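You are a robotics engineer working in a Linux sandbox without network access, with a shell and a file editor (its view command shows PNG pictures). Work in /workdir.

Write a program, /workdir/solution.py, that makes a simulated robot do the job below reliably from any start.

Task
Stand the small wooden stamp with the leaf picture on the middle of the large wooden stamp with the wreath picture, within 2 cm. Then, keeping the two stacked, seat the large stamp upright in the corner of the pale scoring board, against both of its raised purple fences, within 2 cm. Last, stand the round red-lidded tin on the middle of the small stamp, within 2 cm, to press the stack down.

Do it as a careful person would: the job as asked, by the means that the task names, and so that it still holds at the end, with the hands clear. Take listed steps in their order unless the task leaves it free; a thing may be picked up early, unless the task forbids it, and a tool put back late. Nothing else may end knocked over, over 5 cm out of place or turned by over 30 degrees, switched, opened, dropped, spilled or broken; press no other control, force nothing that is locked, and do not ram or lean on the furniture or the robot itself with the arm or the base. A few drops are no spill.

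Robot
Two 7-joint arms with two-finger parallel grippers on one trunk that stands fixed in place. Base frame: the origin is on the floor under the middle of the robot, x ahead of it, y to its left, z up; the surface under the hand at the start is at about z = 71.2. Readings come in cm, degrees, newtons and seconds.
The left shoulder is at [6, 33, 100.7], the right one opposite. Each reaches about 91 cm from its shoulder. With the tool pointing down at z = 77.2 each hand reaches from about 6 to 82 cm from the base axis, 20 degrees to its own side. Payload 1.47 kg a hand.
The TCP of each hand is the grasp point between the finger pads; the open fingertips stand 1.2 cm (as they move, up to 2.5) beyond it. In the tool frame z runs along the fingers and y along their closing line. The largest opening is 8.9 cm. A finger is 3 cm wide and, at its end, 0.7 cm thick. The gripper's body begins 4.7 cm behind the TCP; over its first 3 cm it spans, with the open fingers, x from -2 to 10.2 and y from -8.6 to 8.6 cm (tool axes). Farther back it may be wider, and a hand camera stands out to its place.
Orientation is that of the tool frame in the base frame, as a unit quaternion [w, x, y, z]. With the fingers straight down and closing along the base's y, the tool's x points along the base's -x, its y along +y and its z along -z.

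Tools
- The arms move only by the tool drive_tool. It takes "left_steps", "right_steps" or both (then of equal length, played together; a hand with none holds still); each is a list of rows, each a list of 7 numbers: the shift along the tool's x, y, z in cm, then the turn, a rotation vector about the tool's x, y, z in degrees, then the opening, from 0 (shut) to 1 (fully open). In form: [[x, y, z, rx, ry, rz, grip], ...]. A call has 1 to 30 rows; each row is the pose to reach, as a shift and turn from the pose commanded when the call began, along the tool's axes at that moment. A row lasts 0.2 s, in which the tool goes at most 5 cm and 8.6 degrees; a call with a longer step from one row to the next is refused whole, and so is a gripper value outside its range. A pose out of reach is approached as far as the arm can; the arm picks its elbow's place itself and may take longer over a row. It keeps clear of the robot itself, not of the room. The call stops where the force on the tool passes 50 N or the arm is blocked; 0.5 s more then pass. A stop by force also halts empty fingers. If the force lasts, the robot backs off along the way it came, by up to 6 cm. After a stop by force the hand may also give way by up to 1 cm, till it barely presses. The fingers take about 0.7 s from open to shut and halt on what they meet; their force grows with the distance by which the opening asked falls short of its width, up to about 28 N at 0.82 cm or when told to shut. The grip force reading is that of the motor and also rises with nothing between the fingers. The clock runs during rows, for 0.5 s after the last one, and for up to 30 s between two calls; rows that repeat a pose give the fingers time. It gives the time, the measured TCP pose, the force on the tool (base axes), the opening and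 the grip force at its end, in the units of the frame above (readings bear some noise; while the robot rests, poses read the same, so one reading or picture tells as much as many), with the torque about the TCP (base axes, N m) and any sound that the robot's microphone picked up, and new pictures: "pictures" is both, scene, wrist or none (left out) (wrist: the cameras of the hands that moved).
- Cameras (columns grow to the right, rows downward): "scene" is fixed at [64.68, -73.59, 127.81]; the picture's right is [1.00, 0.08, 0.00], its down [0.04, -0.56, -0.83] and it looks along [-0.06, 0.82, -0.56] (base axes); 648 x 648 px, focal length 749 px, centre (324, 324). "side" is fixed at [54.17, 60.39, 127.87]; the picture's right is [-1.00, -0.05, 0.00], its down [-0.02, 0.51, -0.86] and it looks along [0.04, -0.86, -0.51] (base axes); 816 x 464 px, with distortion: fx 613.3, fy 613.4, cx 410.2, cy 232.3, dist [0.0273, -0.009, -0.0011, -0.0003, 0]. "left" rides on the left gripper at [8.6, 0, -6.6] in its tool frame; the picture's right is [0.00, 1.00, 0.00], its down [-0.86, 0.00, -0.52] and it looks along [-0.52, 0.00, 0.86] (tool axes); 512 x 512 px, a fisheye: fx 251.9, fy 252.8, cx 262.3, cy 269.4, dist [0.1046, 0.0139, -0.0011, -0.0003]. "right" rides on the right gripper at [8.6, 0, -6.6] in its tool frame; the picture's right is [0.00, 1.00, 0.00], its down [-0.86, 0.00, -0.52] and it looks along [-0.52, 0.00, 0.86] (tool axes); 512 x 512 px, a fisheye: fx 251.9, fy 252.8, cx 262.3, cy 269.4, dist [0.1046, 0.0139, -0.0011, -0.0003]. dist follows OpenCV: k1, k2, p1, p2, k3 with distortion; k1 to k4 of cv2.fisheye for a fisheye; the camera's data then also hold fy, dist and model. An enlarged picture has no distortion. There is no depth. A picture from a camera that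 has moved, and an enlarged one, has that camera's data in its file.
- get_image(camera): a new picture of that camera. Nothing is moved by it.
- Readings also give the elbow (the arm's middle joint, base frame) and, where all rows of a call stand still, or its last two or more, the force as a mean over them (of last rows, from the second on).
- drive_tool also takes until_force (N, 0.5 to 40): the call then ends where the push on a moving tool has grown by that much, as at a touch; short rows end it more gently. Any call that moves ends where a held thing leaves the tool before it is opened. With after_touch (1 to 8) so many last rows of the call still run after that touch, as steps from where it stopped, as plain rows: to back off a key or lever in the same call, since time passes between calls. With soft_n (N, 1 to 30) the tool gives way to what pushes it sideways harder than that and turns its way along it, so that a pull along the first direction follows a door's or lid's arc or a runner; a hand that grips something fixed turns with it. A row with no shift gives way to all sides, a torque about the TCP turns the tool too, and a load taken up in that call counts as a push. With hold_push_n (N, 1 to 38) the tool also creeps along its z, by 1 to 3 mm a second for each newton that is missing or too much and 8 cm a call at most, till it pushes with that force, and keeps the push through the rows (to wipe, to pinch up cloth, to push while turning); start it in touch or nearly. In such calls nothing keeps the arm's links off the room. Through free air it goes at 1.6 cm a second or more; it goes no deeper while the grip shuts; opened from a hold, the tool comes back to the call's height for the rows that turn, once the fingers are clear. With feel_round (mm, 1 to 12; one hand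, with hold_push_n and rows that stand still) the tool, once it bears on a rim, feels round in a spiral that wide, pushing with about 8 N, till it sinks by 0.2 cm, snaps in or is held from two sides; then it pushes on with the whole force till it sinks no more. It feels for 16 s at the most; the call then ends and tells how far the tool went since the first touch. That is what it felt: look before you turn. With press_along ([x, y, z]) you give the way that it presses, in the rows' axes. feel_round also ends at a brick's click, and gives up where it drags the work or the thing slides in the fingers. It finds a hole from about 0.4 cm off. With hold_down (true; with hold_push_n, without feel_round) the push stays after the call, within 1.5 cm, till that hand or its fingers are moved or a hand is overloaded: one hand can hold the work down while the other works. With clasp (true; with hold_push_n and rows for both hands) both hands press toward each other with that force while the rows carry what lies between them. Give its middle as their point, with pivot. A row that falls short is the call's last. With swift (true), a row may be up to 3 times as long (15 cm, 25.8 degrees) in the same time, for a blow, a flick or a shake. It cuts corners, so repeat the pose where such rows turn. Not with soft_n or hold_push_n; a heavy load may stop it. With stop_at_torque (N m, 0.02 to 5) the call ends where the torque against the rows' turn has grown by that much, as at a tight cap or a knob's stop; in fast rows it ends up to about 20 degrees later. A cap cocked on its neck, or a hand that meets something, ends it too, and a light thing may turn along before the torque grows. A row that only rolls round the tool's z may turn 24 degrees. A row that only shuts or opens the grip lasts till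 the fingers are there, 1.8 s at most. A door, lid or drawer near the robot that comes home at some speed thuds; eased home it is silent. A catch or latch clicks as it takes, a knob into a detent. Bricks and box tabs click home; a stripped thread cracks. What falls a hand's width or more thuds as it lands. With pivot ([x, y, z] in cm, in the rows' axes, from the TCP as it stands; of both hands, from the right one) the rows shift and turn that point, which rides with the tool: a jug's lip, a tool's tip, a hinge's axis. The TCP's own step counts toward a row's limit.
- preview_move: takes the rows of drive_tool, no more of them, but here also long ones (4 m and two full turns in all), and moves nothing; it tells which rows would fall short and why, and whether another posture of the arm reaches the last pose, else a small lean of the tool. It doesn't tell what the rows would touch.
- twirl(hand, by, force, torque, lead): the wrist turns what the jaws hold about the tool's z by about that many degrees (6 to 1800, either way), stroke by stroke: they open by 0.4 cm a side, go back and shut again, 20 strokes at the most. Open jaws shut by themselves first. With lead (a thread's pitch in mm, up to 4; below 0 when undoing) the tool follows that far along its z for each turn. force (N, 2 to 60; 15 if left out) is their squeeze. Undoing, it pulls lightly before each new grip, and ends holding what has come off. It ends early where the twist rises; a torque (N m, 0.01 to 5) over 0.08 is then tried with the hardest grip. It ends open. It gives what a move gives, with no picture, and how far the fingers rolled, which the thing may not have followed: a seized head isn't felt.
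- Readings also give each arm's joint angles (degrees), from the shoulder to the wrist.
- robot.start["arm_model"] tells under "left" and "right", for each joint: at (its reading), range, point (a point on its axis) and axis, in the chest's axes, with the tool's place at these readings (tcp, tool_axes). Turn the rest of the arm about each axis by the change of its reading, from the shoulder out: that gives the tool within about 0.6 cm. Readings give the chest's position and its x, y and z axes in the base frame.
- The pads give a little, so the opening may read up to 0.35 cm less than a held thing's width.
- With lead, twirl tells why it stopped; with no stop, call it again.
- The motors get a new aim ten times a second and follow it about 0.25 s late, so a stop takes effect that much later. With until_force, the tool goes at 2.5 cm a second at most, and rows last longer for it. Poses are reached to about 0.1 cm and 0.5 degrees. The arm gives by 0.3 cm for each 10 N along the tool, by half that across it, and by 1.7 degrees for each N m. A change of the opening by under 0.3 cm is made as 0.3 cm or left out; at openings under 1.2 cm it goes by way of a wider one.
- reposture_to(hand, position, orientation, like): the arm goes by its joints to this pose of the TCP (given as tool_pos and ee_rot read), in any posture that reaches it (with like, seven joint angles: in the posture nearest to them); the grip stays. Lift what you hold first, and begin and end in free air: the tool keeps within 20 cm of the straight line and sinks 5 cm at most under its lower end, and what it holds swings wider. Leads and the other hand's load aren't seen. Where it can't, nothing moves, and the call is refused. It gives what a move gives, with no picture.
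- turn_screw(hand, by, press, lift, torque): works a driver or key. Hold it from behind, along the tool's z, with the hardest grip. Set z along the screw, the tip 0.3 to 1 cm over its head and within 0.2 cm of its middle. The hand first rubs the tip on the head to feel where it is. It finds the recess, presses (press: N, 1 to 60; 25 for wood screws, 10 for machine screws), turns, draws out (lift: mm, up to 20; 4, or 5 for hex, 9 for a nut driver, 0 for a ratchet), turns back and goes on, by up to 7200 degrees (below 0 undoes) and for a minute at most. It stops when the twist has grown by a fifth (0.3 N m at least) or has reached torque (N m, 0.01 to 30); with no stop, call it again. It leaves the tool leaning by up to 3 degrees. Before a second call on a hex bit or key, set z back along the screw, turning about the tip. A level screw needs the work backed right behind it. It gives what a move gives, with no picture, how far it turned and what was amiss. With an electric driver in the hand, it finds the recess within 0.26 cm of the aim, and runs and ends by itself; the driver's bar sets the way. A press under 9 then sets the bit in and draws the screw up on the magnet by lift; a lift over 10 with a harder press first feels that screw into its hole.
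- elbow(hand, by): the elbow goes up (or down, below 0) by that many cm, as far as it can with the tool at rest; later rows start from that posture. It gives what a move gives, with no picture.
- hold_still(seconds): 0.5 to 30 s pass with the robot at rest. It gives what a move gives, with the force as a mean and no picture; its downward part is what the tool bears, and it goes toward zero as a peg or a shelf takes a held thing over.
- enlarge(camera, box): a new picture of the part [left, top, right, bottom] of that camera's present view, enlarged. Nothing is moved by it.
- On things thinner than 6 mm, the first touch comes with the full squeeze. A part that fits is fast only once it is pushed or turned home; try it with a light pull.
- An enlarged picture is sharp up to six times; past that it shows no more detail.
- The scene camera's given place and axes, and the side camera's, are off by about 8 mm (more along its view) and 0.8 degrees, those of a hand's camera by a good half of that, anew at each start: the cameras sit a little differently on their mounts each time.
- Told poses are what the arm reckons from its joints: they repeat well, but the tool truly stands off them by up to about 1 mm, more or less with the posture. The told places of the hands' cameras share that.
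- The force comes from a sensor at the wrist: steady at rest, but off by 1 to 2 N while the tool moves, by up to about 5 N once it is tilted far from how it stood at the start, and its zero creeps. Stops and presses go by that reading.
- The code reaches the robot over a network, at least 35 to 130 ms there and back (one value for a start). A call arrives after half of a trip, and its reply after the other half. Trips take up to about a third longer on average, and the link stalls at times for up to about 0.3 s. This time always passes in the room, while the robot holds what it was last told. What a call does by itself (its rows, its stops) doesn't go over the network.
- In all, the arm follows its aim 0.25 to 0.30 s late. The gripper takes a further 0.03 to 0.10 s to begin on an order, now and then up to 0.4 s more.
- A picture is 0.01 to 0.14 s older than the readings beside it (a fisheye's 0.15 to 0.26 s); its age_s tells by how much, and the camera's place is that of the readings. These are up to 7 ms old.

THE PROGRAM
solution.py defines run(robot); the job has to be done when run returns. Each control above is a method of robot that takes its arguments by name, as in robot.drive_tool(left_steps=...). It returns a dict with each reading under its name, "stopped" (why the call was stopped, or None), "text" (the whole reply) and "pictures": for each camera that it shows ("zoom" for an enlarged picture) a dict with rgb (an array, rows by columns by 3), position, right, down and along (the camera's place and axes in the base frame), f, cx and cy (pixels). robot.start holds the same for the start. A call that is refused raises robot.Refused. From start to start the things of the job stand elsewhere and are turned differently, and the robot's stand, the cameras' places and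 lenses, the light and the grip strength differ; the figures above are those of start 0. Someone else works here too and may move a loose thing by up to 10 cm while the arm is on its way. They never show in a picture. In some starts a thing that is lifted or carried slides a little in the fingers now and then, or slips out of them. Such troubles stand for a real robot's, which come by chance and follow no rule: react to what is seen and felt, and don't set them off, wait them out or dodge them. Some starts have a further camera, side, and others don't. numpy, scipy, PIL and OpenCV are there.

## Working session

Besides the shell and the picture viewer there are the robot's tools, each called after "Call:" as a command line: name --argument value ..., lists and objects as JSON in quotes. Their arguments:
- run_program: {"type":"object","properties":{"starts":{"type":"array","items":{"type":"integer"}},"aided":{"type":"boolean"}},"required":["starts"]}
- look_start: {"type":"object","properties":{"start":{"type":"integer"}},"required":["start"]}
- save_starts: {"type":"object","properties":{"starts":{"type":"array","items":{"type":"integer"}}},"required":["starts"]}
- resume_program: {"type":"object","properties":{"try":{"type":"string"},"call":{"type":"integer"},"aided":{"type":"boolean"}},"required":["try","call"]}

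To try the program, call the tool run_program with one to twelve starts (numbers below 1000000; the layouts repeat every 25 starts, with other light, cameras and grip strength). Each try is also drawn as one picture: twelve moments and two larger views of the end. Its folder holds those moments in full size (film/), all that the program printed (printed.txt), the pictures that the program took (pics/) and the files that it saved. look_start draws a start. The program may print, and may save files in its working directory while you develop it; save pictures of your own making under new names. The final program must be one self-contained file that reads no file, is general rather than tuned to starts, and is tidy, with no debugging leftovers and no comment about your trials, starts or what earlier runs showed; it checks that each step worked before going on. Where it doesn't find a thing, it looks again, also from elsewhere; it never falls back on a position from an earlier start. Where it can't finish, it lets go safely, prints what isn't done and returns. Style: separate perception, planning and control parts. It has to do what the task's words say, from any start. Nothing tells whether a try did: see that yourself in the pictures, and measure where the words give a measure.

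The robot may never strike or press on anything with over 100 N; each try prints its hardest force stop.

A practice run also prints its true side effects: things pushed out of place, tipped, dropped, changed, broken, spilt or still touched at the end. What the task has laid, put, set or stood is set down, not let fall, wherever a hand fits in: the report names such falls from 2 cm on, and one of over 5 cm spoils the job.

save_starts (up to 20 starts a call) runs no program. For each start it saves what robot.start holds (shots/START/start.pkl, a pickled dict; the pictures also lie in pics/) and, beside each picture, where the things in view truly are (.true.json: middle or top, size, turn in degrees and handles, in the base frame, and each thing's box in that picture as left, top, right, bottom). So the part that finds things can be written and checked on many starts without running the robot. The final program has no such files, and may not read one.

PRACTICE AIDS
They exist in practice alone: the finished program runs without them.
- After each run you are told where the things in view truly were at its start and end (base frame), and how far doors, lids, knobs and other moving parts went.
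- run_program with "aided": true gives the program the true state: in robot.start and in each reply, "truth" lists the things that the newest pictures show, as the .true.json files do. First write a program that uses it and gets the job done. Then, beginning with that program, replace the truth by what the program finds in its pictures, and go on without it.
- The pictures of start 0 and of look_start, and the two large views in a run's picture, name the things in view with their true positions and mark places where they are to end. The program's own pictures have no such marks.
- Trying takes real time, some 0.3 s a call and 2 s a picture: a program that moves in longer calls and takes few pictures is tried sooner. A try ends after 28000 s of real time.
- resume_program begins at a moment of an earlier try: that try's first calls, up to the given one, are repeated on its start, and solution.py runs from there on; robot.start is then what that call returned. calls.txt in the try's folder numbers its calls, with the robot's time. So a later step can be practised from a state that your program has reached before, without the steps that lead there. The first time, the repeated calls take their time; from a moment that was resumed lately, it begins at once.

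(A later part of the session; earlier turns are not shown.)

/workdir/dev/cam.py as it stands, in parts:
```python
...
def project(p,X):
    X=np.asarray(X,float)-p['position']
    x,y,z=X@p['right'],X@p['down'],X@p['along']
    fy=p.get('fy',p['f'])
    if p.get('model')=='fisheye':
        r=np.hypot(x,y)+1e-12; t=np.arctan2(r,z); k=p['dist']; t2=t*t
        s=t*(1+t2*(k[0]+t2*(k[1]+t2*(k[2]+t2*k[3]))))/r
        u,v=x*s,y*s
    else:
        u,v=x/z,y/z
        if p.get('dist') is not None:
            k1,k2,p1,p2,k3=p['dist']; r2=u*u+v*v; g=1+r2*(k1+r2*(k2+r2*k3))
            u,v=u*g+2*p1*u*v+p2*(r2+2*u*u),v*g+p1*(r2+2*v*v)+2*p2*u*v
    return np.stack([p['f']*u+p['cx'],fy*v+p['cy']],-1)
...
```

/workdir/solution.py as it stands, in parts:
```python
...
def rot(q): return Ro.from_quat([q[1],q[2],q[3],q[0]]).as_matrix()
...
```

View /workdir/dev/m.png

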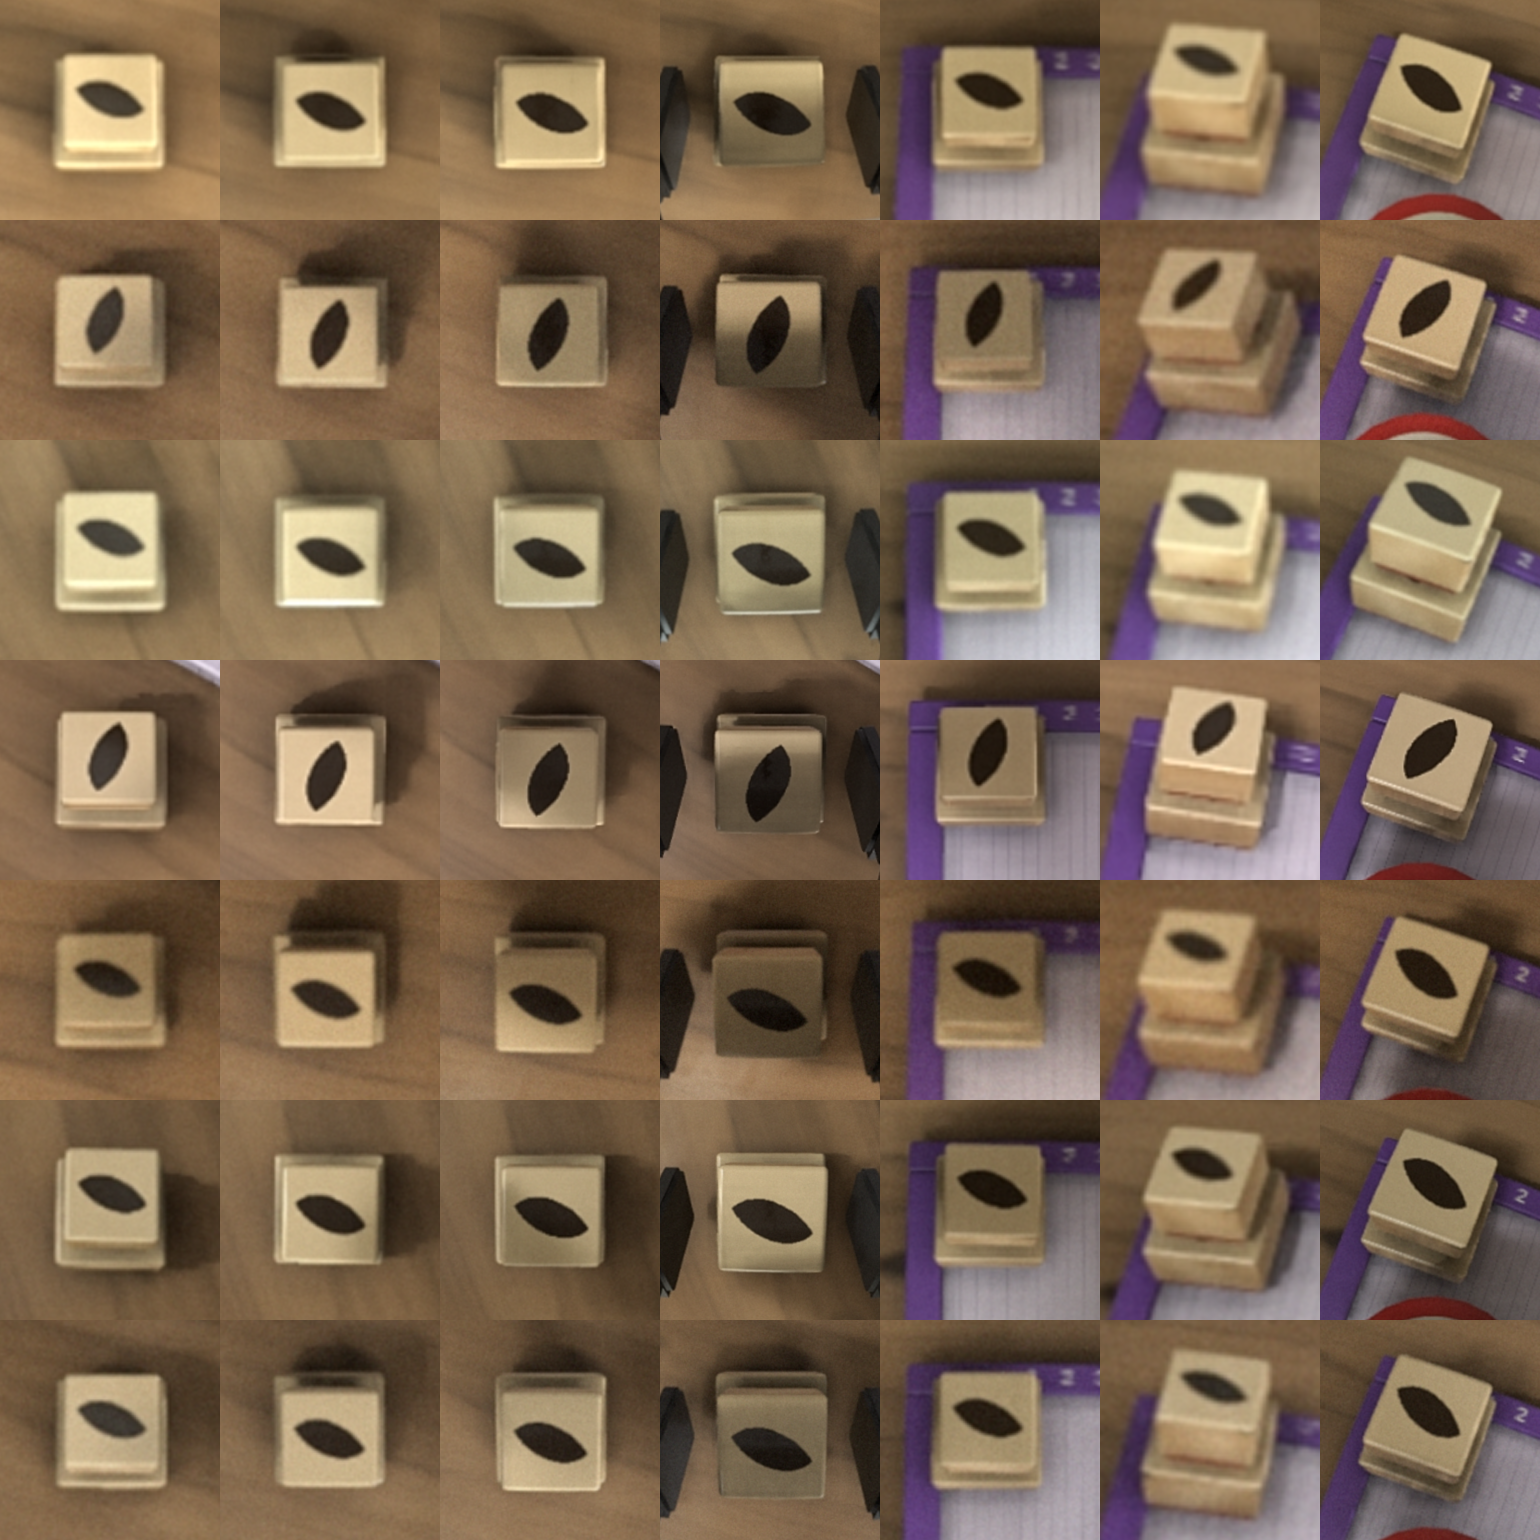

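```bash
cd /workdir/dev; python - <<'EOF'
import pickle
s=pickle.load(open('../shots/1/start.pkl','rb'))
print([k for k in s]); 
for side in ('left','right'):
    m=s['arm_model'][side]
    print(side, m.keys() if isinstance(m,dict) else type(m))
    for k,v in m.items():
        if isinstance(v,list) and v and isinstance(v[0],dict): print([(j['at'],j['range']) for j in v])
print(s['text'][:1500])
import numpy as np
for n in range(0,40,3):
    s=pickle.load(open(f'../shots/{n}/start.pkl','rb')); print(n,s['left_tool_pos'],s['left_ee_rot'],s['right_tool_pos'],s['right_ee_rot'],s['left_joint angles'][-1],s['right_joint angles'][-1],s['chest position'])
EOF
cat > p0_head.py <<'EOF'
"""Stack two stamps, seat the stack in the scoring board's corner and weigh it down with the tin.

Lengths are in cm and angles in degrees; places are in the robot's base frame.
"""

from dataclasses import dataclass, replace
from functools import lru_cache
from itertools import product

import cv2
import numpy as np
from scipy import ndimage
from scipy.optimize import least_squares
from scipy.spatial.transform import Rotation

UP = np.array([0.0, 0.0, 1.0])
DESK_Z = 71.2
WORK_AREA = ((36.0, 100.0), (-56.0, 40.0))

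LEAF, WREATH, TIN, BOARD = "leaf stamp", "wreath stamp", "tin", "scoring board"

# Half sizes about each thing's middle. The board's x points to its long fence, its y to the short.
HALF = {
    BOARD: np.array([7.0, 9.5, 0.6]),
    WREATH: np.array([2.3, 2.3, 1.2]),
    LEAF: np.array([1.8, 1.8, 1.2]),
    TIN: np.array([3.1, 3.1, 1.85]),
}
STAMP_HEIGHT = 2.4
FENCE_HEIGHT = 0.5
FENCE_CORNER = np.array([5.6, 7.9])


# --------------------------------------------------------------------------------------------------
# Geometry
# --------------------------------------------------------------------------------------------------

def wrap(angle, period=360.0):
    return (angle + period / 2) % period - period / 2


def turn_about(axis, angle):
    return Rotation.from_rotvec(np.radians(angle) * np.asarray(axis, float)).as_matrix()


def bearing(vector):
    return float(np.degrees(np.arctan2(vector[1], vector[0])))


def gap_xy(a, b):
    return float(np.hypot(a[0] - b[0], a[1] - b[1]))


def circle(radius, angles):
    return radius * np.column_stack([np.cos(np.radians(angles)), np.sin(np.radians(angles))])


def at_height(points, z):
    return np.insert(points, 2, z, axis=-1)


def lattice(*axes):
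    return np.stack(np.meshgrid(*axes, indexing="ij"), axis=-1)


@dataclass(frozen=True, eq=False)
class Pose:
    """A frame: its origin, and its axes as the columns of a matrix."""

    pos: np.ndarray
    rot: np.ndarray

    @staticmethod
    def level(pos, yaw):
        return Pose(np.array(pos, float), turn_about(UP, yaw))

    @property
    def yaw(self):
        return bearing(self.rot[:, 0])

    def to_base(self, points):
        return points @ self.rot.T + self.pos

    def to_local(self, points):
        return (points - self.pos) @ self.rot

    def shifted(self, shift):
        return Pose(self.pos + shift, self.rot)

    def inverse(self):
        return Pose(-self.pos @ self.rot, self.rot.T)

    def __matmul__(self, other):
        return Pose(self.to_base(other.pos), self.rot @ other.rot)

    def turn_to(self, other):
        """The rotation vector, in this frame's axes, that turns it into the other."""
        return np.degrees(Rotation.from_matrix(self.rot.T @ other.rot).as_rotvec())

    def toward(self, other, share):
        return Pose(self.pos + share * (other.pos - self.pos),
                    self.rot @ turn_about(self.turn_to(other), share))


def footprint(kind):
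    if kind == TIN:
        return circle(HALF[TIN][0], np.arange(0, 360, 15))
    return np.array([(1, 1), (-1, 1), (-1, -1), (1, -1)]) * HALF[kind][:2]


def body(kind):
    """The corners of a thing, in its own frame."""
    return np.vstack([at_height(footprint(kind), z) for z in (-HALF[kind][2], HALF[kind][2])])


def fences():
    """The outline of the board's two fences."""
    (x, y, _), (inner_x, inner_y) = HALF[BOARD], FENCE_CORNER
    return np.array([(x, -y), (x, y), (-x, y), (-x, inner_y), (inner_x, inner_y), (inner_x, -y)])


EOF
cat > p1_perc.py <<'EOF'
# --------------------------------------------------------------------------------------------------
# Perception
# --------------------------------------------------------------------------------------------------

SYMMETRY = {BOARD: 360.0, WREATH: 360.0 / 7, LEAF: 180.0, TIN: 360.0}
SEARCH_YAWS = {BOARD: range(0, 360, 6), WREATH: range(0, 51, 9), LEAF: range(0, 180, 12), TIN: [0]}
SEARCH_LEVELS = {BOARD: [0.0], WREATH: [0.6], LEAF: [0.6, 3.0], TIN: [0.6, 3.0, 6.0]}
WREATH_RADIUS = 1.12


class View:
    """A picture of a hand's fisheye camera. `mount` corrects the camera's told place and axes."""

    def __init__(self, picture, mount):
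        self.picture = picture
        told = Pose(np.array(picture["position"], float),
                    np.column_stack([picture[axis] for axis in ("right", "down", "along")]))
        self.camera = told @ Pose(mount[:3], turn_about(mount[3:], 1.0))

    def project(self, points):
        lens = self.picture
        x, y, z = np.moveaxis(self.camera.to_local(points), -1, 0)
        radius = np.hypot(x, y) + 1e-9
        angle = np.minimum(np.arctan2(radius, z), 1.5)
        scale = angle * np.polyval([*lens["dist"][::-1], 1.0], angle ** 2) / radius
        return np.stack([lens["f"] * scale * x + lens["cx"],
                         lens["fy"] * scale * y + lens["cy"]], axis=-1).astype(np.float32)

    def shows(self, pixels):
        height, width = self.picture["rgb"].shape[:2]
        return ((pixels > 2) & (pixels < [width - 3, height - 3])).all(axis=-1)

    def colours(self, blur):
        return np.moveaxis(cv2.GaussianBlur(self.picture["rgb"].astype(np.float32), (0, 0), blur), -1, 0)

    def silhouette(self, kind, pose):
        mask = np.zeros(self.picture["rgb"].shape[:2], np.float32)
        hull = cv2.convexHull(self.project(pose.to_base(body(kind))))
        return cv2.fillConvexPoly(mask, np.round(16 * hull).astype(np.int32), 1.0, shift=4)


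def sample(image, pixels):
    pixels = pixels.astype(np.float32)
    return cv2.remap(image, pixels[..., 0], pixels[..., 1], cv2.INTER_LINEAR,
                     borderMode=cv2.BORDER_REPLICATE)


def marking_image(kind, view):
    """A picture in which this thing's marking is brighter than what is around it."""
    if kind == BOARD:
        _, green, blue = view.colours(0.8)
        return (blue - green) / (blue + green + 12)
    green = view.picture["rgb"][..., 1].astype(np.float32)
    return green if kind == TIN else -green


@lru_cache
def marking(kind):
    """The anticlockwise outlines of what marks a thing's top: fences, dots, leaf or label."""
    if kind == BOARD:
        return [np.vstack([np.linspace(a, b, int(gap_xy(a, b) / 0.3), endpoint=False)
                           for a, b in zip(fences(), np.roll(fences(), -1, axis=0))])]
    if kind == WREATH:
        return [middle + circle(0.425, np.arange(0, 360, 20))
                for middle in circle(WREATH_RADIUS, np.arange(7) * SYMMETRY[WREATH])]
    if kind == LEAF:
        across, along = circle(1.0, np.arange(0, 360, 5)).T
        return [np.column_stack([0.645 * across * np.abs(across) ** 0.63 + 0.39 * along, 1.3 * along])]
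    return [circle(2.52, np.arange(0, 360, 5))]


def marking_height(kind):
    return HALF[kind][2] + (FENCE_HEIGHT if kind == BOARD else 0.0)


@lru_cache
def edge_model(kind):
    """Points on the clean stretches of the marking's edge, and the outward normals there."""
    points, normals = [], []
    for outline in marking(kind):
        ahead, behind = (np.roll(outline, step, axis=0) - outline for step in (-1, 1))
        bend = np.abs(wrap(np.array([bearing(a) - bearing(-b) for a, b in zip(ahead, behind)])))
        unclean = ndimage.maximum_filter1d(bend > 30, 3, mode="wrap")
        tangent = (ahead - behind) / np.linalg.norm(ahead - behind, axis=1, keepdims=True)
        normal = tangent[:, ::-1] * [1, -1]
        if kind == WREATH:
            unclean |= np.abs(normal @ outline.mean(axis=0)) < 0.55 * WREATH_RADIUS
        points.append(outline[~unclean])
        normals.append(normal[~unclean])
    return at_height(np.vstack(points), marking_height(kind)), at_height(np.vstack(normals), 0.0)


@lru_cache(maxsize=None)
def template(kind, yaw, cell):
    """The marking as seen from above, less its mean, and the disc around it that is compared."""
    radius = np.hypot(*HALF[BOARD][:2]) + 1 if kind == BOARD else 0.96 * HALF[kind][0]
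    size, fine = 2 * int(radius / cell + 1) + 1, 4

    def paint(outlines):
        canvas = np.zeros((size * fine, size * fine), np.float32)
        for outline in outlines:
            spots = (outline @ turn_about(UP, yaw)[:2, :2].T)[:, ::-1] * fine / cell
            cv2.fillPoly(canvas, [np.round(16 * (spots + (size * fine - 1) / 2)).astype(np.int32)],
                         1.0, shift=4)
        return cv2.resize(canvas, (size, size), interpolation=cv2.INTER_AREA)

    mark, disc = paint(marking(kind)), paint([circle(radius, np.arange(0, 360, 10))])
    mark = (mark - mark.sum() / disc.sum()) * disc
    return mark / np.sqrt((mark ** 2).sum() * disc.sum()), disc / disc.sum()


def candidates(kind, view, image, z, area):
    """The few poses, with the middle at height z, whose template fits the picture best."""
    cell = 0.5 if kind == BOARD else 0.17
    spots = lattice(*(np.arange(low - HALF[kind][1], high + HALF[kind][1], cell) for low, high in area))
    plan = sample(image, view.project(at_height(spots, z + marking_height(kind))))
    if kind == BOARD:
        plan, noise = np.clip(plan, 0.1, 0.35), 0.02
    else:
        plan, noise = np.sign(plan) * np.log(np.abs(plan) + 5), 0.15
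    mean, square = (cv2.filter2D(p, -1, template(kind, 0, cell)[1]) for p in (plan, plan * plan))
    scores = np.array([cv2.filter2D(plan, -1, template(kind, yaw, cell)[0]) for yaw in SEARCH_YAWS[kind]])
    best = scores.max(axis=0) / np.sqrt(np.maximum(square - mean * mean, 0) + noise ** 2)
    for _ in range(3):
        i, j = np.unravel_index(best.argmax(), best.shape)
        if best[i, j] < 0.5:
            break
        yield Pose.level([*spots[i, j], z], SEARCH_YAWS[kind][scores[:, i, j].argmax()])
        best[np.linalg.norm(spots - spots[i, j], axis=-1) < HALF[kind][0]] = 0


@dataclass(frozen=True, eq=False)
class Sighting:
    """A thing found in a picture: its pose, and the edge pixels that the pose was fitted to."""

    kind: str
    view: View
    pose: Pose
    points: np.ndarray
    pixels: np.ndarray
    normals: np.ndarray
    contrast: float

    def errors(self, pose, view):
        return ((view.project(pose.to_base(self.points)) - self.pixels) * self.normals).sum(axis=1)

    @property
    def distance(self):
        return float(np.linalg.norm(self.pose.pos - self.view.camera.pos))

    @property
    def quality(self):
        """The share of the marking's edge that shows where the pose puts it."""
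        errors = self.errors(self.pose, self.view)
        slack = 0.45 + (0.08 if self.kind == BOARD else 0.03) * self.view.picture["f"] / self.distance
        return float((np.abs(errors - np.median(errors)) < slack).sum() / len(edge_model(self.kind)[0]))

    def standing_on(self, z):
        """The pose slid along the line of sight till the thing's foot is at height z."""
        sight = self.pose.pos + marking_height(self.kind) * UP - self.view.camera.pos
        return self.pose.shifted(sight * (z + HALF[self.kind][2] - self.pose.pos[2]) / sight[2])


def trace_edges(kind, view, image, pose, reach):
    """Looks for the marking's edge within `reach` cm of where the pose puts it."""
    points, normals = edge_model(kind)
    if kind == BOARD:
        flank_shows = ((pose.to_local(view.camera.pos) - points) * normals).sum(axis=1) > 0
        points = points - FENCE_HEIGHT * flank_shows[:, None] * UP
    pixels, beside, outside = (view.project(pose.to_base(points + 0.05 * offset))
                               for offset in (0, np.cross(UP, normals), normals))
    tangent = beside - pixels
    tangent /= np.linalg.norm(tangent, axis=1, keepdims=True) + 1e-9
    across = tangent[:, ::-1] * [1, -1]
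    scale = ((outside - pixels) * across).sum(axis=1) / 0.05
    across *= np.sign(scale)[:, None]
    limit = np.clip(reach * np.median(np.abs(scale)), 2.0, 20.0)
    steps = np.arange(-limit - 2, limit + 2.01, 0.5)
    line = pixels[:, None] + steps[:, None] * across[:, None]
    profile = np.mean([sample(image, line + k * tangent[:, None]) for k in (-0.7, 0, 0.7)], axis=0)
    fall = -ndimage.gaussian_filter1d(profile, 1.5, axis=1, order=1, mode="nearest")
    rows, peak = np.arange(len(points)), 4 + fall[:, 4:-4].argmax(axis=1)
    before, at, after = (fall[rows, peak + k] for k in (-1, 0, 1))
    offset = steps[peak] + 0.25 * (before - after) / np.minimum(before - 2 * at + after, -1e-9)
    inner, outer = profile[rows, peak - 4], profile[rows, peak + 4]
    contrast = (inner - outer) / (1.0 if kind == BOARD else np.abs(inner + outer) + 10)
    good = (at >= np.maximum(before, after)) & (contrast > 0.1) & view.shows(pixels)
    if good.sum() < 12:
        return None
    return Sighting(kind, view, pose, points[good], (pixels + offset[:, None] * across)[good],
                    across[good], float(np.median(contrast[good])))


def nudged(pose, change):
    return Pose(pose.pos + change[:3], turn_about(UP, change[3]) @ pose.rot)


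def fit_edges(kind, view, image, pose):
    """Refines place and yaw. A common offset of all edge pixels takes up the picture's blur."""
    z = pose.pos[2]
    z_weight, blur_weight = {BOARD: (3, 1), WREATH: (0.3, 1), LEAF: (0.3, 3), TIN: (0.3, 100)}[kind]
    for reach in np.array([0.3, 0.2, 0.1]) * (3 if kind == BOARD else 1):
        seen = trace_edges(kind, view, image, pose, reach)
        if seen is None:
            return None

        def errors(x, seen=seen):
            return np.r_[seen.errors(nudged(seen.pose, x), view) + x[4],
                         z_weight * (seen.pose.pos[2] + x[2] - z), blur_weight * x[4], x[3] / 100]

        pose = nudged(pose, least_squares(errors, np.zeros(5), loss="soft_l1", f_scale=0.3, max_nfev=25).x)
    return replace(seen, pose=pose)


def rim(half, z):
    """Points along the four sides of a square."""
    side = np.column_stack([np.full(12, half), np.linspace(-2.0, 2.0, 12), np.full(12, z)])
    return np.vstack([side @ turn_about(UP, angle) for angle in range(0, 360, 90)])


def rim_steps(view, poses):
    """For poses of the wreath stamp: how clearly paler or yellower wood ends at its top's rim."""
    red, green, blue = view.colours(0.6)
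    inner, outer = (view.project(np.array([pose.to_base(rim(half, HALF[WREATH][2])) for pose in poses]))
                    for half in (2.16, 2.44))
    steps = [sample(image, inner) - sample(image, outer)
             for image in (np.log(green + 5), 2 * (red - blue) / (red + blue + 10))]
    return np.clip(np.max(steps, axis=0) / 0.25, -1, 1), inner


def square_up(seen):
    """Of the seven turns that fit the wreath's dots, takes the one that fits the block's sides."""
    turns = [turn_about(UP, k * SYMMETRY[WREATH]) for k in range(7)]
    poses = [Pose(seen.pose.pos, seen.pose.rot @ turn) for turn in turns]
    best = rim_steps(seen.view, poses)[0].mean(axis=1).argmax()
    return replace(seen, pose=poses[best], points=seen.points @ turns[best])


def all_fits(kind, view, levels, area):
    image = marking_image(kind, view)
    fits = [fit_edges(kind, view, image, pose) for z in levels
            for pose in candidates(kind, view, image, z, area)]
    return [f for f in fits if f]
EOF
cat > tr.py <<'EOF'
import pickle,sys,time,numpy as np,glob
exec(open('/workdir/dev/p0_head.py').read()+open('/workdir/dev/p1_perc.py').read())
N={'leaf stamp':LEAF,'wreath stamp':WREATH,'sealed brads tin':TIN,'scoring board face':BOARD}
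def truth(r):
    T={}
    for t in r['truth']:
        k=N.get(t['name'])
        if k==BOARD: T[k]=Pose.level(np.array(t['top'])-[0,0,.6],t['yaw']+90)
        elif k: T[k]=Pose.level(t['centre'],t['yaw'])
    return T
def oldlog(s): return pickle.load(open(('/workdir/runs/004_start0' if s==0 else f'/workdir/runs/005_start{s}')+'/log.pkl','rb'))
EOF
sed -i 's/\], axis=-1).astype(np.float32)$/], axis=-1)/; s/hull = cv2.convexHull(self.project(pose.to_base(body(kind))))/hull = cv2.convexHull(self.project(pose.to_base(body(kind))).astype(np.float32))/' p1_perc.py
cat > t2.py <<'EOF'
exec(open('tr.py').read())
cv2.setNumThreads(1)
from multiprocessing import Pool
ALL=pickle.load(open('obs.pkl','rb'))
def job(s):
    out=[]; T={}
    for tag,r in oldlog(s):
        T.update(truth(r))
        if tag=='start' or tag.split()[0] in ('fence1','fence2','touch2','rise','open','clear','shut','touch'): continue
        v=View(r['pictures']['right'],ALL[s][0]); t0=time.time()
        held={'leaf':[LEAF],'wreath':[LEAF,WREATH],'tin':[TIN]}[tag.split()[1]] if tag.split()[0] in('lift','near','above') else []
        for k in HALF:
            if k in held: fits=all_fits(k,v,[T[k].pos[2]+.4],[(T[k].pos[i]-2,T[k].pos[i]+2) for i in (0,1)])
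            else: fits=all_fits(k,v,[DESK_Z+HALF[k][2]+z for z in SEARCH_LEVELS[k]],WORK_AREA)
            fits=[square_up(f) if k==WREATH else f for f in fits]
            out.append((s,tag,k,k in held,T[k].pos,T[k].yaw,v.camera.pos,[(f.pose.pos,f.pose.yaw,f.quality,f.contrast,f.standing_on(T[k].pos[2]-HALF[k][2]).pos) for f in fits]))
    return out
if __name__=='__main__':
    with Pool(2) as p: R=sum(p.map(job,range(13),1),[])
    pickle.dump(R,open('fits.pkl','wb'))
EOF
time OMP_NUM_THREADS=1 OPENBLAS_NUM_THREADS=1 python t2.py
```

```text
['stopped', 'text', 't', 'left_tool_pos', 'left_ee_rot', 'left_force', 'left_wrist_torque', 'left_opening', 'left_finger_force', 'left_joint angles', 'left_elbow', 'right_tool_pos', 'right_ee_rot', 'right_force', 'right_wrist_torque', 'right_opening', 'right_finger_force', 'right_joint angles', 'right_elbow', 'chest position', 'chest axes', 'pictures', 'arm_model']
left dict_keys(['at', 'range', 'point', 'axis', 'slides', 'tcp', 'tool_axes'])
right dict_keys(['at', 'range', 'point', 'axis', 'slides', 'tcp', 'tool_axes'])
t: 0.0
left_tool_pos: [52.7, 8.59, 93.53]
left_ee_rot: [0.0, 0.0, 1.0, 0.0]
left_force: [0.0, 0.0, 0.0]
left_wrist_torque: [0.0, 0.0, 0.0]
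left_opening: 8.87
left_finger_force: 0.1
left_joint angles: [11.2, 13.0, 17.8, 106.8, -4.5, 60.9, -149.2]
left_elbow: [16.91, 29.19, 128.11]
right_tool_pos: [57.85, -30.73, 101.95]
right_ee_rot: [0.001, 0.0, 1.0, 0.0]
right_force: [0.0, 0.0, 0.0]
right_wrist_torque: [0.0, 0.0, 0.0]
right_opening: 8.87
right_finger_force: 0.0
right_joint angles: [115.6, -40.4, -88.8, 96.1, -40.6, 86.0, -149.5]
right_elbow: [18.89, -47.79, 123.11]
chest position: [-0.0, 0.01, 100.71]
chest axes: [[1.0, -0.0002, 0.0], [0.0002, 1.0, 0.0], [0.0, 0.0, 1.0]]
0 [50.24, 16.89, 95.34] [0.0, 0.0, 1.0, 0.0] [54.65, -23.95, 93.06] [0.0, 0.0, 1.0, 0.0] -159.8 -148.8 [-0.0, -0.0, 100.71]
3 [45.01, 10.73, 103.15] [0.0, 0.0, 1.0, 0.0] [45.82, -24.83, 100.85] [0.0, 0.001, 1.0, 0.0] -150.4 -141.5 [0.0, -0.01, 100.69]
6 [48.55, 22.21, 100.25] [0.001, 0.0, 1.0, 0.0] [48.94, -19.13, 97.65] [0.0, 0.001, 1.0, 0.0] -145.3 -161.5 [0.01, -0.0, 100.71]
9 [45.92, 21.0, 100.49] [-0.001, -0.001, 1.0, -0.001] [42.49, -18.24, 103.44] [-0.001, 0.0, 1.0, 0.0] -148.1 -139.4 [-0.01, 0.0, 100.69]
12 [44.56, 12.43, 98.0] [0.001, 0.001, 1.0, 0.0] [43.46, -29.45, 100.14] [0.0, -0.001, 1.0, -0.001] -150.8 -149.7 [-0.01, 0.02, 100.71]
15 [60.54, 21.51, 93.96] [-0.001, 0.0, 1.0, 0.001] [42.04, -19.2, 101.31] [0.0, -0.002, 1.0, -0.002] -153.3 -138.8 [0.01, -0.01, 100.7]
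18 [58.44, 10.06, 96.32] [0.001, 0.0, 1.0, 0.0] [54.65, -30.07, 96.49] [0.0, 0.0, 1.0, 0.0] -151.1 -149.1 [0.02, -0.01, 100.7]
21 [47.78, 23.95, 98.28] [0.001, 0.0, 1.0, 0.001] [43.43, -16.0, 101.24] [0.0, 0.0, 1.0, 0.0] -144.8 -140.6 [0.0, -0.01, 100.7]
24 [45.19, 9.91, 103.47] [0.0, 0.0, 1.0, 0.0] [42.31, -25.21, 102.21] [0.0, 0.0, 1.0, 0.0] -149.6 -133.5 [0.01, -0.0, 100.71]
27 [49.16, 20.92, 99.33] [0.001, 0.0, 1.0, 0.0] [42.76, -17.86, 100.36] [0.001, 0.002, 1.0, 0.001] -145.3 -139.3 [0.0, -0.0, 100.71]
30 [45.81, 6.84, 98.12] [0.0, -0.001, 1.0, 0.0] [48.68, -33.5, 97.51] [0.001, 0.0, 1.0, 0.001] -146.6 -154.9 [-0.0, 0.01, 100.7]
33 [45.13, 10.53, 97.21] [0.002, 0.0, 1.0, 0.0] [49.29, -23.63, 95.58] [0.001, 0.003, 1.0, 0.003] -150.1 -153.2 [-0.01, -0.0, 100.71]
36 [50.12, 18.4, 94.94] [-0.001, 0.001, 1.0, 0.001] [57.77, -20.97, 98.52] [0.0, 0.0, 1.0, 0.0] -137.0 -138.9 [0.02, -0.0, 100.67]
39 [45.43, 8.74, 102.68] [0.0, 0.0, 1.0, 0.0] [40.91, -21.61, 103.5] [0.0, 0.0, 1.0, 0.0] -148.7 -139.4 [-0.0, -0.0, 100.72]
real	2m32.587s
user	4m28.357s
sys	0m13.902s
```

```bash
cd /workdir/dev; python - <<'EOF'
import pickle
s=pickle.load(open('../shots/1/start.pkl','rb'))
for side in ('left','right'): print(side,s['arm_model'][side]['range'])
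EOF
cat > a2.py <<'EOF'
exec(open('tr.py').read())
R=pickle.load(open('fits.pkl','rb'))
for k in HALF:
    tp=[];fp=[];miss=[]
    for s,tag,kk,held,pos,yaw,cam,fits in R:
        if kk!=k: continue
        d=np.linalg.norm(pos-cam); good=[f for f in fits if gap_xy(f[4],pos)<.8]
        for f in fits:
            if gap_xy(f[4],pos)>=.8: fp.append((round(f[2],2),round(f[3],2),s,tag,np.round(f[0],1).tolist(),np.round(f[0]-pos,1).tolist()))
        if good:
            f=max(good,key=lambda f:f[2]); tp.append((f[2],f[3],d,f[0][2]-pos[2],gap_xy(f[4],pos),wrap(f[1]-yaw,90),held,s,tag))
        else: miss.append((s,tag))
    A=np.array([t[:7] for t in tp],float)
    print('==',k,len(tp),'missed',len(miss))
    for lo,hi in ((0,14),(14,20),(20,28),(28,40),(40,99)):
        m=(A[:,2]>=lo)&(A[:,2]<hi)
        if m.sum(): print(f' d{lo}-{hi} n={m.sum()} q',np.round(np.percentile(A[m,0],[2,10,50]),2),'c',np.round(np.percentile(A[m,1],[0,10,50]),2),end=' '); m&=A[:,0]>(.5 if k==BOARD else .75); m.sum() and print('dz',np.round(np.percentile(A[m,3],[0,10,50,90,100]),2),'xy',np.round(np.percentile(A[m,4],[50,100]),2),'yaw',np.round(np.percentile(abs(A[m,5]),[90,100]),1))
    print(' low q:',[(t[7],t[8],round(t[0],2)) for t in tp if t[0]<(.5 if k==BOARD else .75)][:40])
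    print(' FP:'); [print('   ',f) for f in sorted(fp,reverse=True)[:10]]
    from collections import Counter
    print(' miss',Counter(t for s,t in miss))
EOF
python a2.py
```

```text
left [[-175.0, 175.0], [-116.0, 118.0], [-175.0, 175.0], [-3.0, 181.0], [-175.0, 175.0], [-95.0, 178.0], [-175.0, 175.0]]
right [[-175.0, 175.0], [-116.0, 118.0], [-175.0, 175.0], [-3.0, 181.0], [-175.0, 175.0], [-95.0, 178.0], [-175.0, 175.0]]
== scoring board 248 missed 85
 d14-20 n=48 q [0.56 0.69 0.78] c [0.19 0.23 0.3 ] dz [-0.5  -0.23 -0.1   0.09  0.38] xy [0.09 0.42] yaw [0.3 0.4]
 d20-28 n=84 q [0.48 0.6  0.85] c [0.21 0.23 0.25] dz [-0.65 -0.2  -0.02  0.71  1.04] xy [0.11 0.77] yaw [0.3 0.5]
 d28-40 n=109 q [0.58 0.66 0.88] c [0.22 0.24 0.26] dz [-0.31 -0.15 -0.06  0.12  1.51] xy [0.12 0.76] yaw [0.3 0.5]
 d40-99 n=7 q [0.55 0.64 0.72] c [0.22 0.23 0.24] dz [-0.14 -0.12 -0.09 -0.03 -0.01] xy [0.13 0.17] yaw [0.2 0.2]
 low q: [(4, 'over leaf', 0.43), (7, 'down tin', 0.36), (9, 'lift leaf', 0.39)]
 FP:
    (0.97, 0.25, 2, 'hover wreath', [77.3, -5.6, 72.7], [-1.6, -0.5, 0.9])
    (0.97, 0.24, 1, 's3', [79.5, -10.1, 73.3], [-1.9, -0.1, 1.5])
    (0.95, 0.25, 2, 'down wreath', [77.1, -5.7, 72.6], [-1.8, -0.6, 0.8])
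    (0.95, 0.24, 0, 'back leaf', [79.5, -5.7, 73.5], [-2.4, -0.7, 1.7])
    (0.95, 0.23, 1, 'down wreath', [79.5, -10.2, 72.7], [-1.9, -0.2, 0.9])
    (0.94, 0.23, 0, 'hover wreath', [79.1, -5.8, 73.2], [-2.8, -0.8, 1.4])
    (0.92, 0.23, 0, 'lift wreath', [78.7, -5.9, 73.4], [-3.2, -0.9, 1.6])
    (0.91, 0.23, 0, 'down wreath', [78.3, -6.0, 73.1], [-3.6, -1.0, 1.3])
    (0.84, 0.25, 4, 'back leaf', [76.1, -5.2, 76.1], [-5.8, -0.2, 4.3])
    (0.83, 0.24, 1, 'down leaf', [78.2, -10.3, 74.2], [-3.2, -0.3, 2.4])
 miss Counter({'down leaf': 9, 'down tin': 9, 'hover leaf': 8, 'lift tin': 8, 'above tin': 8, 'hover tin': 7, 'lift leaf': 6, 'down wreath': 5, 'hover wreath': 4, 'lift wreath': 4, 'above wreath': 3, 'near leaf': 3, 'above leaf': 2, 'back leaf': 2, 'over leaf': 2, 'near tin': 1, 'back tin': 1, 's3': 1, 's1': 1, 'over wreath': 1})
== wreath stamp 59 missed 274
 d14-20 n=13 q [1. 1. 1.] c [0.47 0.49 0.6 ] dz [-0.04 -0.02  0.04  0.09  0.09] xy [0.05 0.12] yaw [0.4 0.5]
 d20-28 n=27 q [0.83 1.   1.  ] c [0.46 0.52 0.59] dz [0.05 0.09 0.13 0.25 0.3 ] xy [0.08 0.21] yaw [0.4 0.5]
 d28-40 n=19 q [0.72 0.97 1.  ] c [0.5  0.52 0.58] dz [0.02 0.19 0.3  0.44 0.53] xy [0.06 0.31] yaw [0.5 0.8]
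 low q: [(4, 's1', 0.64), (4, 'over leaf', 0.64)]
 FP:
    (0.45, 0.42, 12, 'back tin', [57.8, 3.2, 74.5], [-25.9, 13.3, 0.8])
    (0.42, 0.46, 0, 'back tin', [79.9, -18.1, 76.2], [-5.7, -19.0, 2.6])
    (0.42, 0.42, 7, 's4', [40.5, 7.4, 72.6], [-41.6, 11.5, -1.1])
    (0.42, 0.4, 3, 'back tin', [66.5, -36.4, 70.6], [-12.1, -29.7, -3.1])
    (0.41, 0.51, 6, 'back tin', [67.3, -30.8, 71.8], [-6.1, -31.7, -1.9])
    (0.41, 0.48, 6, 'back tin', [45.9, 9.2, 72.6], [-27.5, 8.3, -1.1])
    (0.41, 0.45, 9, 's4', [50.7, -39.7, 72.9], [-27.9, -36.9, -0.8])
    (0.41, 0.39, 10, 'back tin', [69.3, -28.5, 73.6], [-11.5, -29.4, -0.1])
    (0.4, 0.54, 11, 'back tin', [77.9, -19.7, 75.0], [-6.7, -20.7, 1.3])
    (0.4, 0.39, 8, 's2', [39.5, -31.7, 79.4], [-19.1, -21.4, 7.0])
 miss Counter({'over tin': 15, 'hover tin': 15, 'hover leaf': 13, 'down leaf': 13, 'above leaf': 13, 'back leaf': 13, 'over wreath': 13, 'hover wreath': 13, 'down wreath': 13, 'lift wreath': 13, 'near wreath': 13, 'above wreath': 13, 'back wreath': 13, 's4': 13, 'down tin': 13, 'lift tin': 13, 'near tin': 13, 'above tin': 13, 'back tin': 13, 'lift leaf': 12, 'over leaf': 9, 's3': 2})
== leaf stamp 276 missed 57
 d0-14 n=111 q [1. 1. 1.] c [0.4  0.48 0.55] dz [-0.19 -0.1   0.01  0.1   0.16] xy [0.05 0.14] yaw [0.5 0.7]
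 d14-20 n=40 q [1. 1. 1.] c [0.49 0.53 0.61] dz [-0.44 -0.24 -0.1   0.02  0.14] xy [0.05 0.18] yaw [0.4 0.5]
 d20-28 n=67 q [1. 1. 1.] c [0.46 0.5  0.6 ] dz [-0.86 -0.58 -0.23  0.01  0.35] xy [0.08 0.5 ] yaw [0.5 1. ]
 d28-40 n=47 q [0.48 0.83 1.  ] c [0.4  0.47 0.58] dz [-1.45 -0.9  -0.43  0.3   0.94] xy [0.12 0.35] yaw [0.7 1.4]
 d40-99 n=11 q [0.57 0.83 0.97] c [0.22 0.25 0.49] dz [-1.75 -1.64 -0.63 -0.16 -0.06] xy [0.16 0.42] yaw [3.3 5.1]
 low q: [(0, 'lift tin', 0.55), (3, 'over tin', 0.74), (9, 's1', 0.48), (11, 's1', 0.39), (11, 'lift tin', 0.5)]
 FP:
    (1.0, 0.24, 11, 'hover wreath', [80.3, 32.1, 73.1], [15.7, 32.7, -1.7])
    (1.0, 0.24, 1, 's2', [80.4, 27.3, 74.9], [12.1, 29.8, 2.5])
    (1.0, 0.23, 5, 's4', [79.6, 25.5, 75.1], [1.1, 37.6, -1.0])
    (0.98, 0.24, 1, 's2', [80.1, 26.7, 75.4], [11.8, 29.2, 3.0])
    (0.98, 0.23, 4, 'back tin', [82.7, 32.4, 74.6], [-2.8, 31.4, -1.5])
    (0.98, 0.23, 4, 'back tin', [82.6, 31.8, 75.0], [-2.9, 30.8, -1.1])
    (0.98, 0.23, 0, 'back tin', [82.7, 32.3, 75.0], [-2.7, 31.2, -1.0])
    (0.97, 0.24, 11, 's3', [78.5, 30.6, 75.3], [10.1, 21.4, 2.9])
    (0.97, 0.23, 11, 's3', [78.2, 30.2, 75.6], [9.8, 21.0, 3.2])
    (0.97, 0.23, 0, 'back tin', [82.7, 31.8, 75.4], [-2.7, 30.7, -0.6])
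 miss Counter({'down tin': 13, 'above tin': 11, 'back tin': 11, 'hover tin': 9, 'lift tin': 9, 's3': 2, 's1': 2})
== tin 162 missed 171
 d0-14 n=47 q [1. 1. 1.] c [0.51 0.54 0.56] dz [-0.11 -0.08 -0.03  0.03  0.13] xy [0.05 0.11] yaw [39.  43.8]
 d14-20 n=22 q [0.46 0.76 1.  ] c [0.5  0.52 0.56] dz [-0.04  0.03  0.09  0.24  0.59] xy [0.05 0.19] yaw [39.4 41.7]
 d20-28 n=35 q [0.36 0.7  1.  ] c [0.22 0.52 0.56] dz [-0.08  0.    0.19  0.48  0.53] xy [0.07 0.17] yaw [39.8 41.7]
 d28-40 n=56 q [0.32 0.49 1.  ] c [0.3  0.46 0.54] dz [0.33 0.38 0.51 0.53 0.55] xy [0.08 0.24] yaw [36.5 44.9]
 d40-99 n=2 q [0.28 0.34 0.63] c [0.47 0.48 0.53] dz [0.45 0.45 0.45 0.45 0.45] xy [0.1 0.1] yaw [8.5 8.5]
 low q: [(0, 's3', 0.65), (0, 'back leaf', 0.6), (0, 'back wreath', 0.28), (1, 's1', 0.6), (1, 's2', 0.31), (2, 's3', 0.71), (2, 'back wreath', 0.26), (2, 's4', 0.74), (3, 's4', 0.46), (3, 'near tin', 0.53), (3, 'back tin', 0.68), (6, 's3', 0.51), (6, 'back wreath', 0.46), (7, 's3', 0.61), (7, 'near leaf', 0.67), (7, 'above leaf', 0.39), (7, 'hover wreath', 0.6), (7, 'lift wreath', 0.38), (8, 's1', 0.74), (8, 's2', 0.4), (8, 'over wreath', 0.49), (9, 's1', 0.74), (9, 's3', 0.54), (10, 'hover wreath', 0.33), (12, 's3', 0.49), (12, 'down wreath', 0.42)]
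 FP:
    (1.0, 0.57, 5, 'hover tin', [45.5, -33.5, 73.4], [-0.9, 2.4, 0.3])
    (0.51, 0.3, 12, 's1', [42.8, -41.7, 73.5], [-22.5, -14.7, 0.5])
    (0.5, 0.55, 1, 's1', [51.2, -22.6, 78.8], [1.2, 6.3, 5.8])
    (0.49, 0.5, 4, 's1', [39.3, -52.0, 78.9], [-13.5, -32.7, 5.9])
    (0.49, 0.44, 9, 's1', [36.8, -59.4, 75.9], [-40.7, -34.0, 2.9])
    (0.47, 0.39, 4, 'down tin', [72.1, 6.7, 74.6], [19.3, 26.0, 1.6])
    (0.47, 0.36, 2, 's1', [36.7, -59.4, 75.9], [-24.0, -31.7, 2.9])
    (0.44, 0.61, 10, 's1', [37.4, -59.5, 76.0], [-29.7, -38.3, 3.0])
    (0.44, 0.5, 11, 's1', [86.0, -56.6, 73.5], [37.9, -37.3, 0.5])
    (0.44, 0.39, 12, 's1', [39.4, -59.6, 75.9], [-25.9, -32.6, 2.9])
 miss Counter({'over leaf': 15, 'hover leaf': 15, 'down leaf': 13, 'lift leaf': 13, 'near wreath': 13, 'above wreath': 13, 'down wreath': 12, 'hover wreath': 11, 'near leaf': 10, 'above leaf': 10, 'lift wreath': 10, 'over wreath': 9, 'back wreath': 7, 's3': 6, 'back leaf': 5, 's4': 2, 'above tin': 2, 's1': 1, 's2': 1, 'hover tin': 1, 'near tin': 1, 'back tin': 1})
```

```bash
cd /workdir/dev; python - <<'EOF'
exec(open('tr.py').read())
R=pickle.load(open('fits.pkl','rb'))
fp=[]
for s,tag,kk,held,pos,yaw,cam,fits in R:
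    if kk!=LEAF: continue
    for f in fits:
        if gap_xy(f[4],pos)>=.8 and f[3]>.28: fp.append((round(f[2],2),round(f[3],2),s,tag,np.round(f[0],1).tolist(),np.round(f[0]-pos,1).tolist(),round(np.linalg.norm(f[0]-cam))))
for f in sorted(fp,reverse=True)[:25]: print(f)
EOF
```

```text
(0.95, 0.4, 2, 's1', [81.1, -53.9, 76.8], [9.5, -62.1, 4.4], 60)
(0.92, 0.44, 4, 'down tin', [66.1, -1.8, 77.3], [-19.4, -2.8, 1.2], 24)
(0.86, 0.35, 1, 'over tin', [65.5, -10.0, 83.8], [-19.6, -5.5, 7.7], 26)
(0.83, 0.51, 11, 's1', [82.7, -55.9, 76.2], [14.3, -65.1, 3.8], 63)
(0.83, 0.43, 4, 'lift tin', [66.5, -1.5, 78.8], [-19.0, -2.5, 2.7], 25)
(0.83, 0.4, 2, 'down tin', [75.9, -10.9, 76.3], [-6.6, -11.9, 0.2], 23)
(0.82, 0.52, 11, 'over tin', [61.9, -4.5, 85.1], [-22.8, -5.7, 9.0], 23)
(0.82, 0.32, 5, 'over tin', [66.5, -24.1, 82.6], [-12.0, -12.0, 6.5], 25)
(0.8, 0.51, 6, 's1', [80.3, -48.2, 78.4], [22.8, -58.7, 6.0], 54)
(0.77, 0.54, 6, 'back tin', [52.7, 4.6, 78.7], [-20.7, 3.6, 2.6], 29)
(0.77, 0.49, 11, 's1', [38.1, -43.1, 77.6], [-30.3, -52.3, 5.2], 50)
(0.77, 0.43, 0, 'down wreath', [70.0, 6.3, 76.9], [13.4, 10.3, 2.1], 21)
(0.77, 0.37, 2, 'lift tin', [77.5, -9.2, 76.3], [-5.0, -10.2, 0.2], 27)
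(0.77, 0.33, 3, 's1', [84.4, -57.2, 75.8], [19.0, -60.4, 3.4], 65)
(0.77, 0.33, 1, 's1', [82.8, -52.6, 76.2], [14.5, -50.1, 3.8], 60)
(0.77, 0.3, 0, 'lift tin', [81.7, -8.8, 78.2], [-3.7, -9.9, 2.2], 22)
(0.76, 0.57, 12, 's1', [67.2, -19.5, 89.7], [5.3, -20.0, 17.3], 20)
(0.76, 0.55, 2, 's1', [79.3, -45.2, 76.9], [7.7, -53.4, 4.5], 52)
(0.76, 0.42, 4, 'down tin', [67.9, -12.0, 78.2], [-17.6, -13.0, 2.1], 20)
(0.76, 0.4, 1, 's1', [37.4, -47.6, 74.5], [-30.9, -45.1, 2.1], 55)
(0.74, 0.62, 4, 's1', [67.1, -18.4, 90.0], [-5.5, -31.2, 17.6], 19)
(0.74, 0.6, 1, 'back leaf', [43.4, 2.6, 74.7], [-17.9, 8.0, -0.1], 29)
(0.74, 0.46, 5, 'over tin', [64.4, -13.3, 80.4], [-14.1, -1.2, 4.3], 31)
(0.73, 0.65, 11, 'hover tin', [61.1, -5.3, 82.6], [-23.6, -6.5, 6.5], 21)
(0.73, 0.57, 4, 's1', [67.2, -19.2, 89.9], [-5.4, -32.0, 17.5], 20)
```

```bash
cd /workdir/dev; python - <<'EOF'
exec(open('tr.py').read())
R=pickle.load(open('fits.pkl','rb')); ALL=pickle.load(open('obs.pkl','rb'))
fp=[]
for s,tag,kk,held,pos,yaw,cam,fits in R:
    if kk!=LEAF: continue
    for f in fits:
        if gap_xy(f[4],pos)>=.8 and f[3]>.28: fp.append((round(f[2],2),round(f[3],2),s,tag,f[0].tolist(),f[1]))
ims=[]
for q,c,s,tag,p,yaw in sorted(fp,reverse=True)[:18]:
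    best=None
    for t,r in oldlog(s):
        if t==tag: best=r
    v=View(best['pictures']['right'],ALL[s][0]); P=Pose.level(p,yaw); c0=v.project(P.pos[None]+[0,0,1.2])[0]; h=40
    M=np.array([[110/h,0,110-c0[0]*110/h],[0,110/h,110-c0[1]*110/h]]); im=cv2.warpAffine(v.picture['rgb'],M,(220,220),flags=cv2.INTER_CUBIC)
    o=v.project(P.to_base(at_height(marking(LEAF)[0],1.2))); o=o@M[:,:2].T+M[:,2]; cv2.polylines(im,[o.astype(np.int32)],True,(0,255,0),1); cv2.putText(im,f'{s} {tag} {q} {c}',(2,14),0,.45,(255,255,0),1); ims.append(im)
cv2.imwrite('m.png',np.vstack([np.hstack(ims[i:i+6]) for i in (0,6,12)])[...,::-1])
EOF
```

```text
(no output)
```

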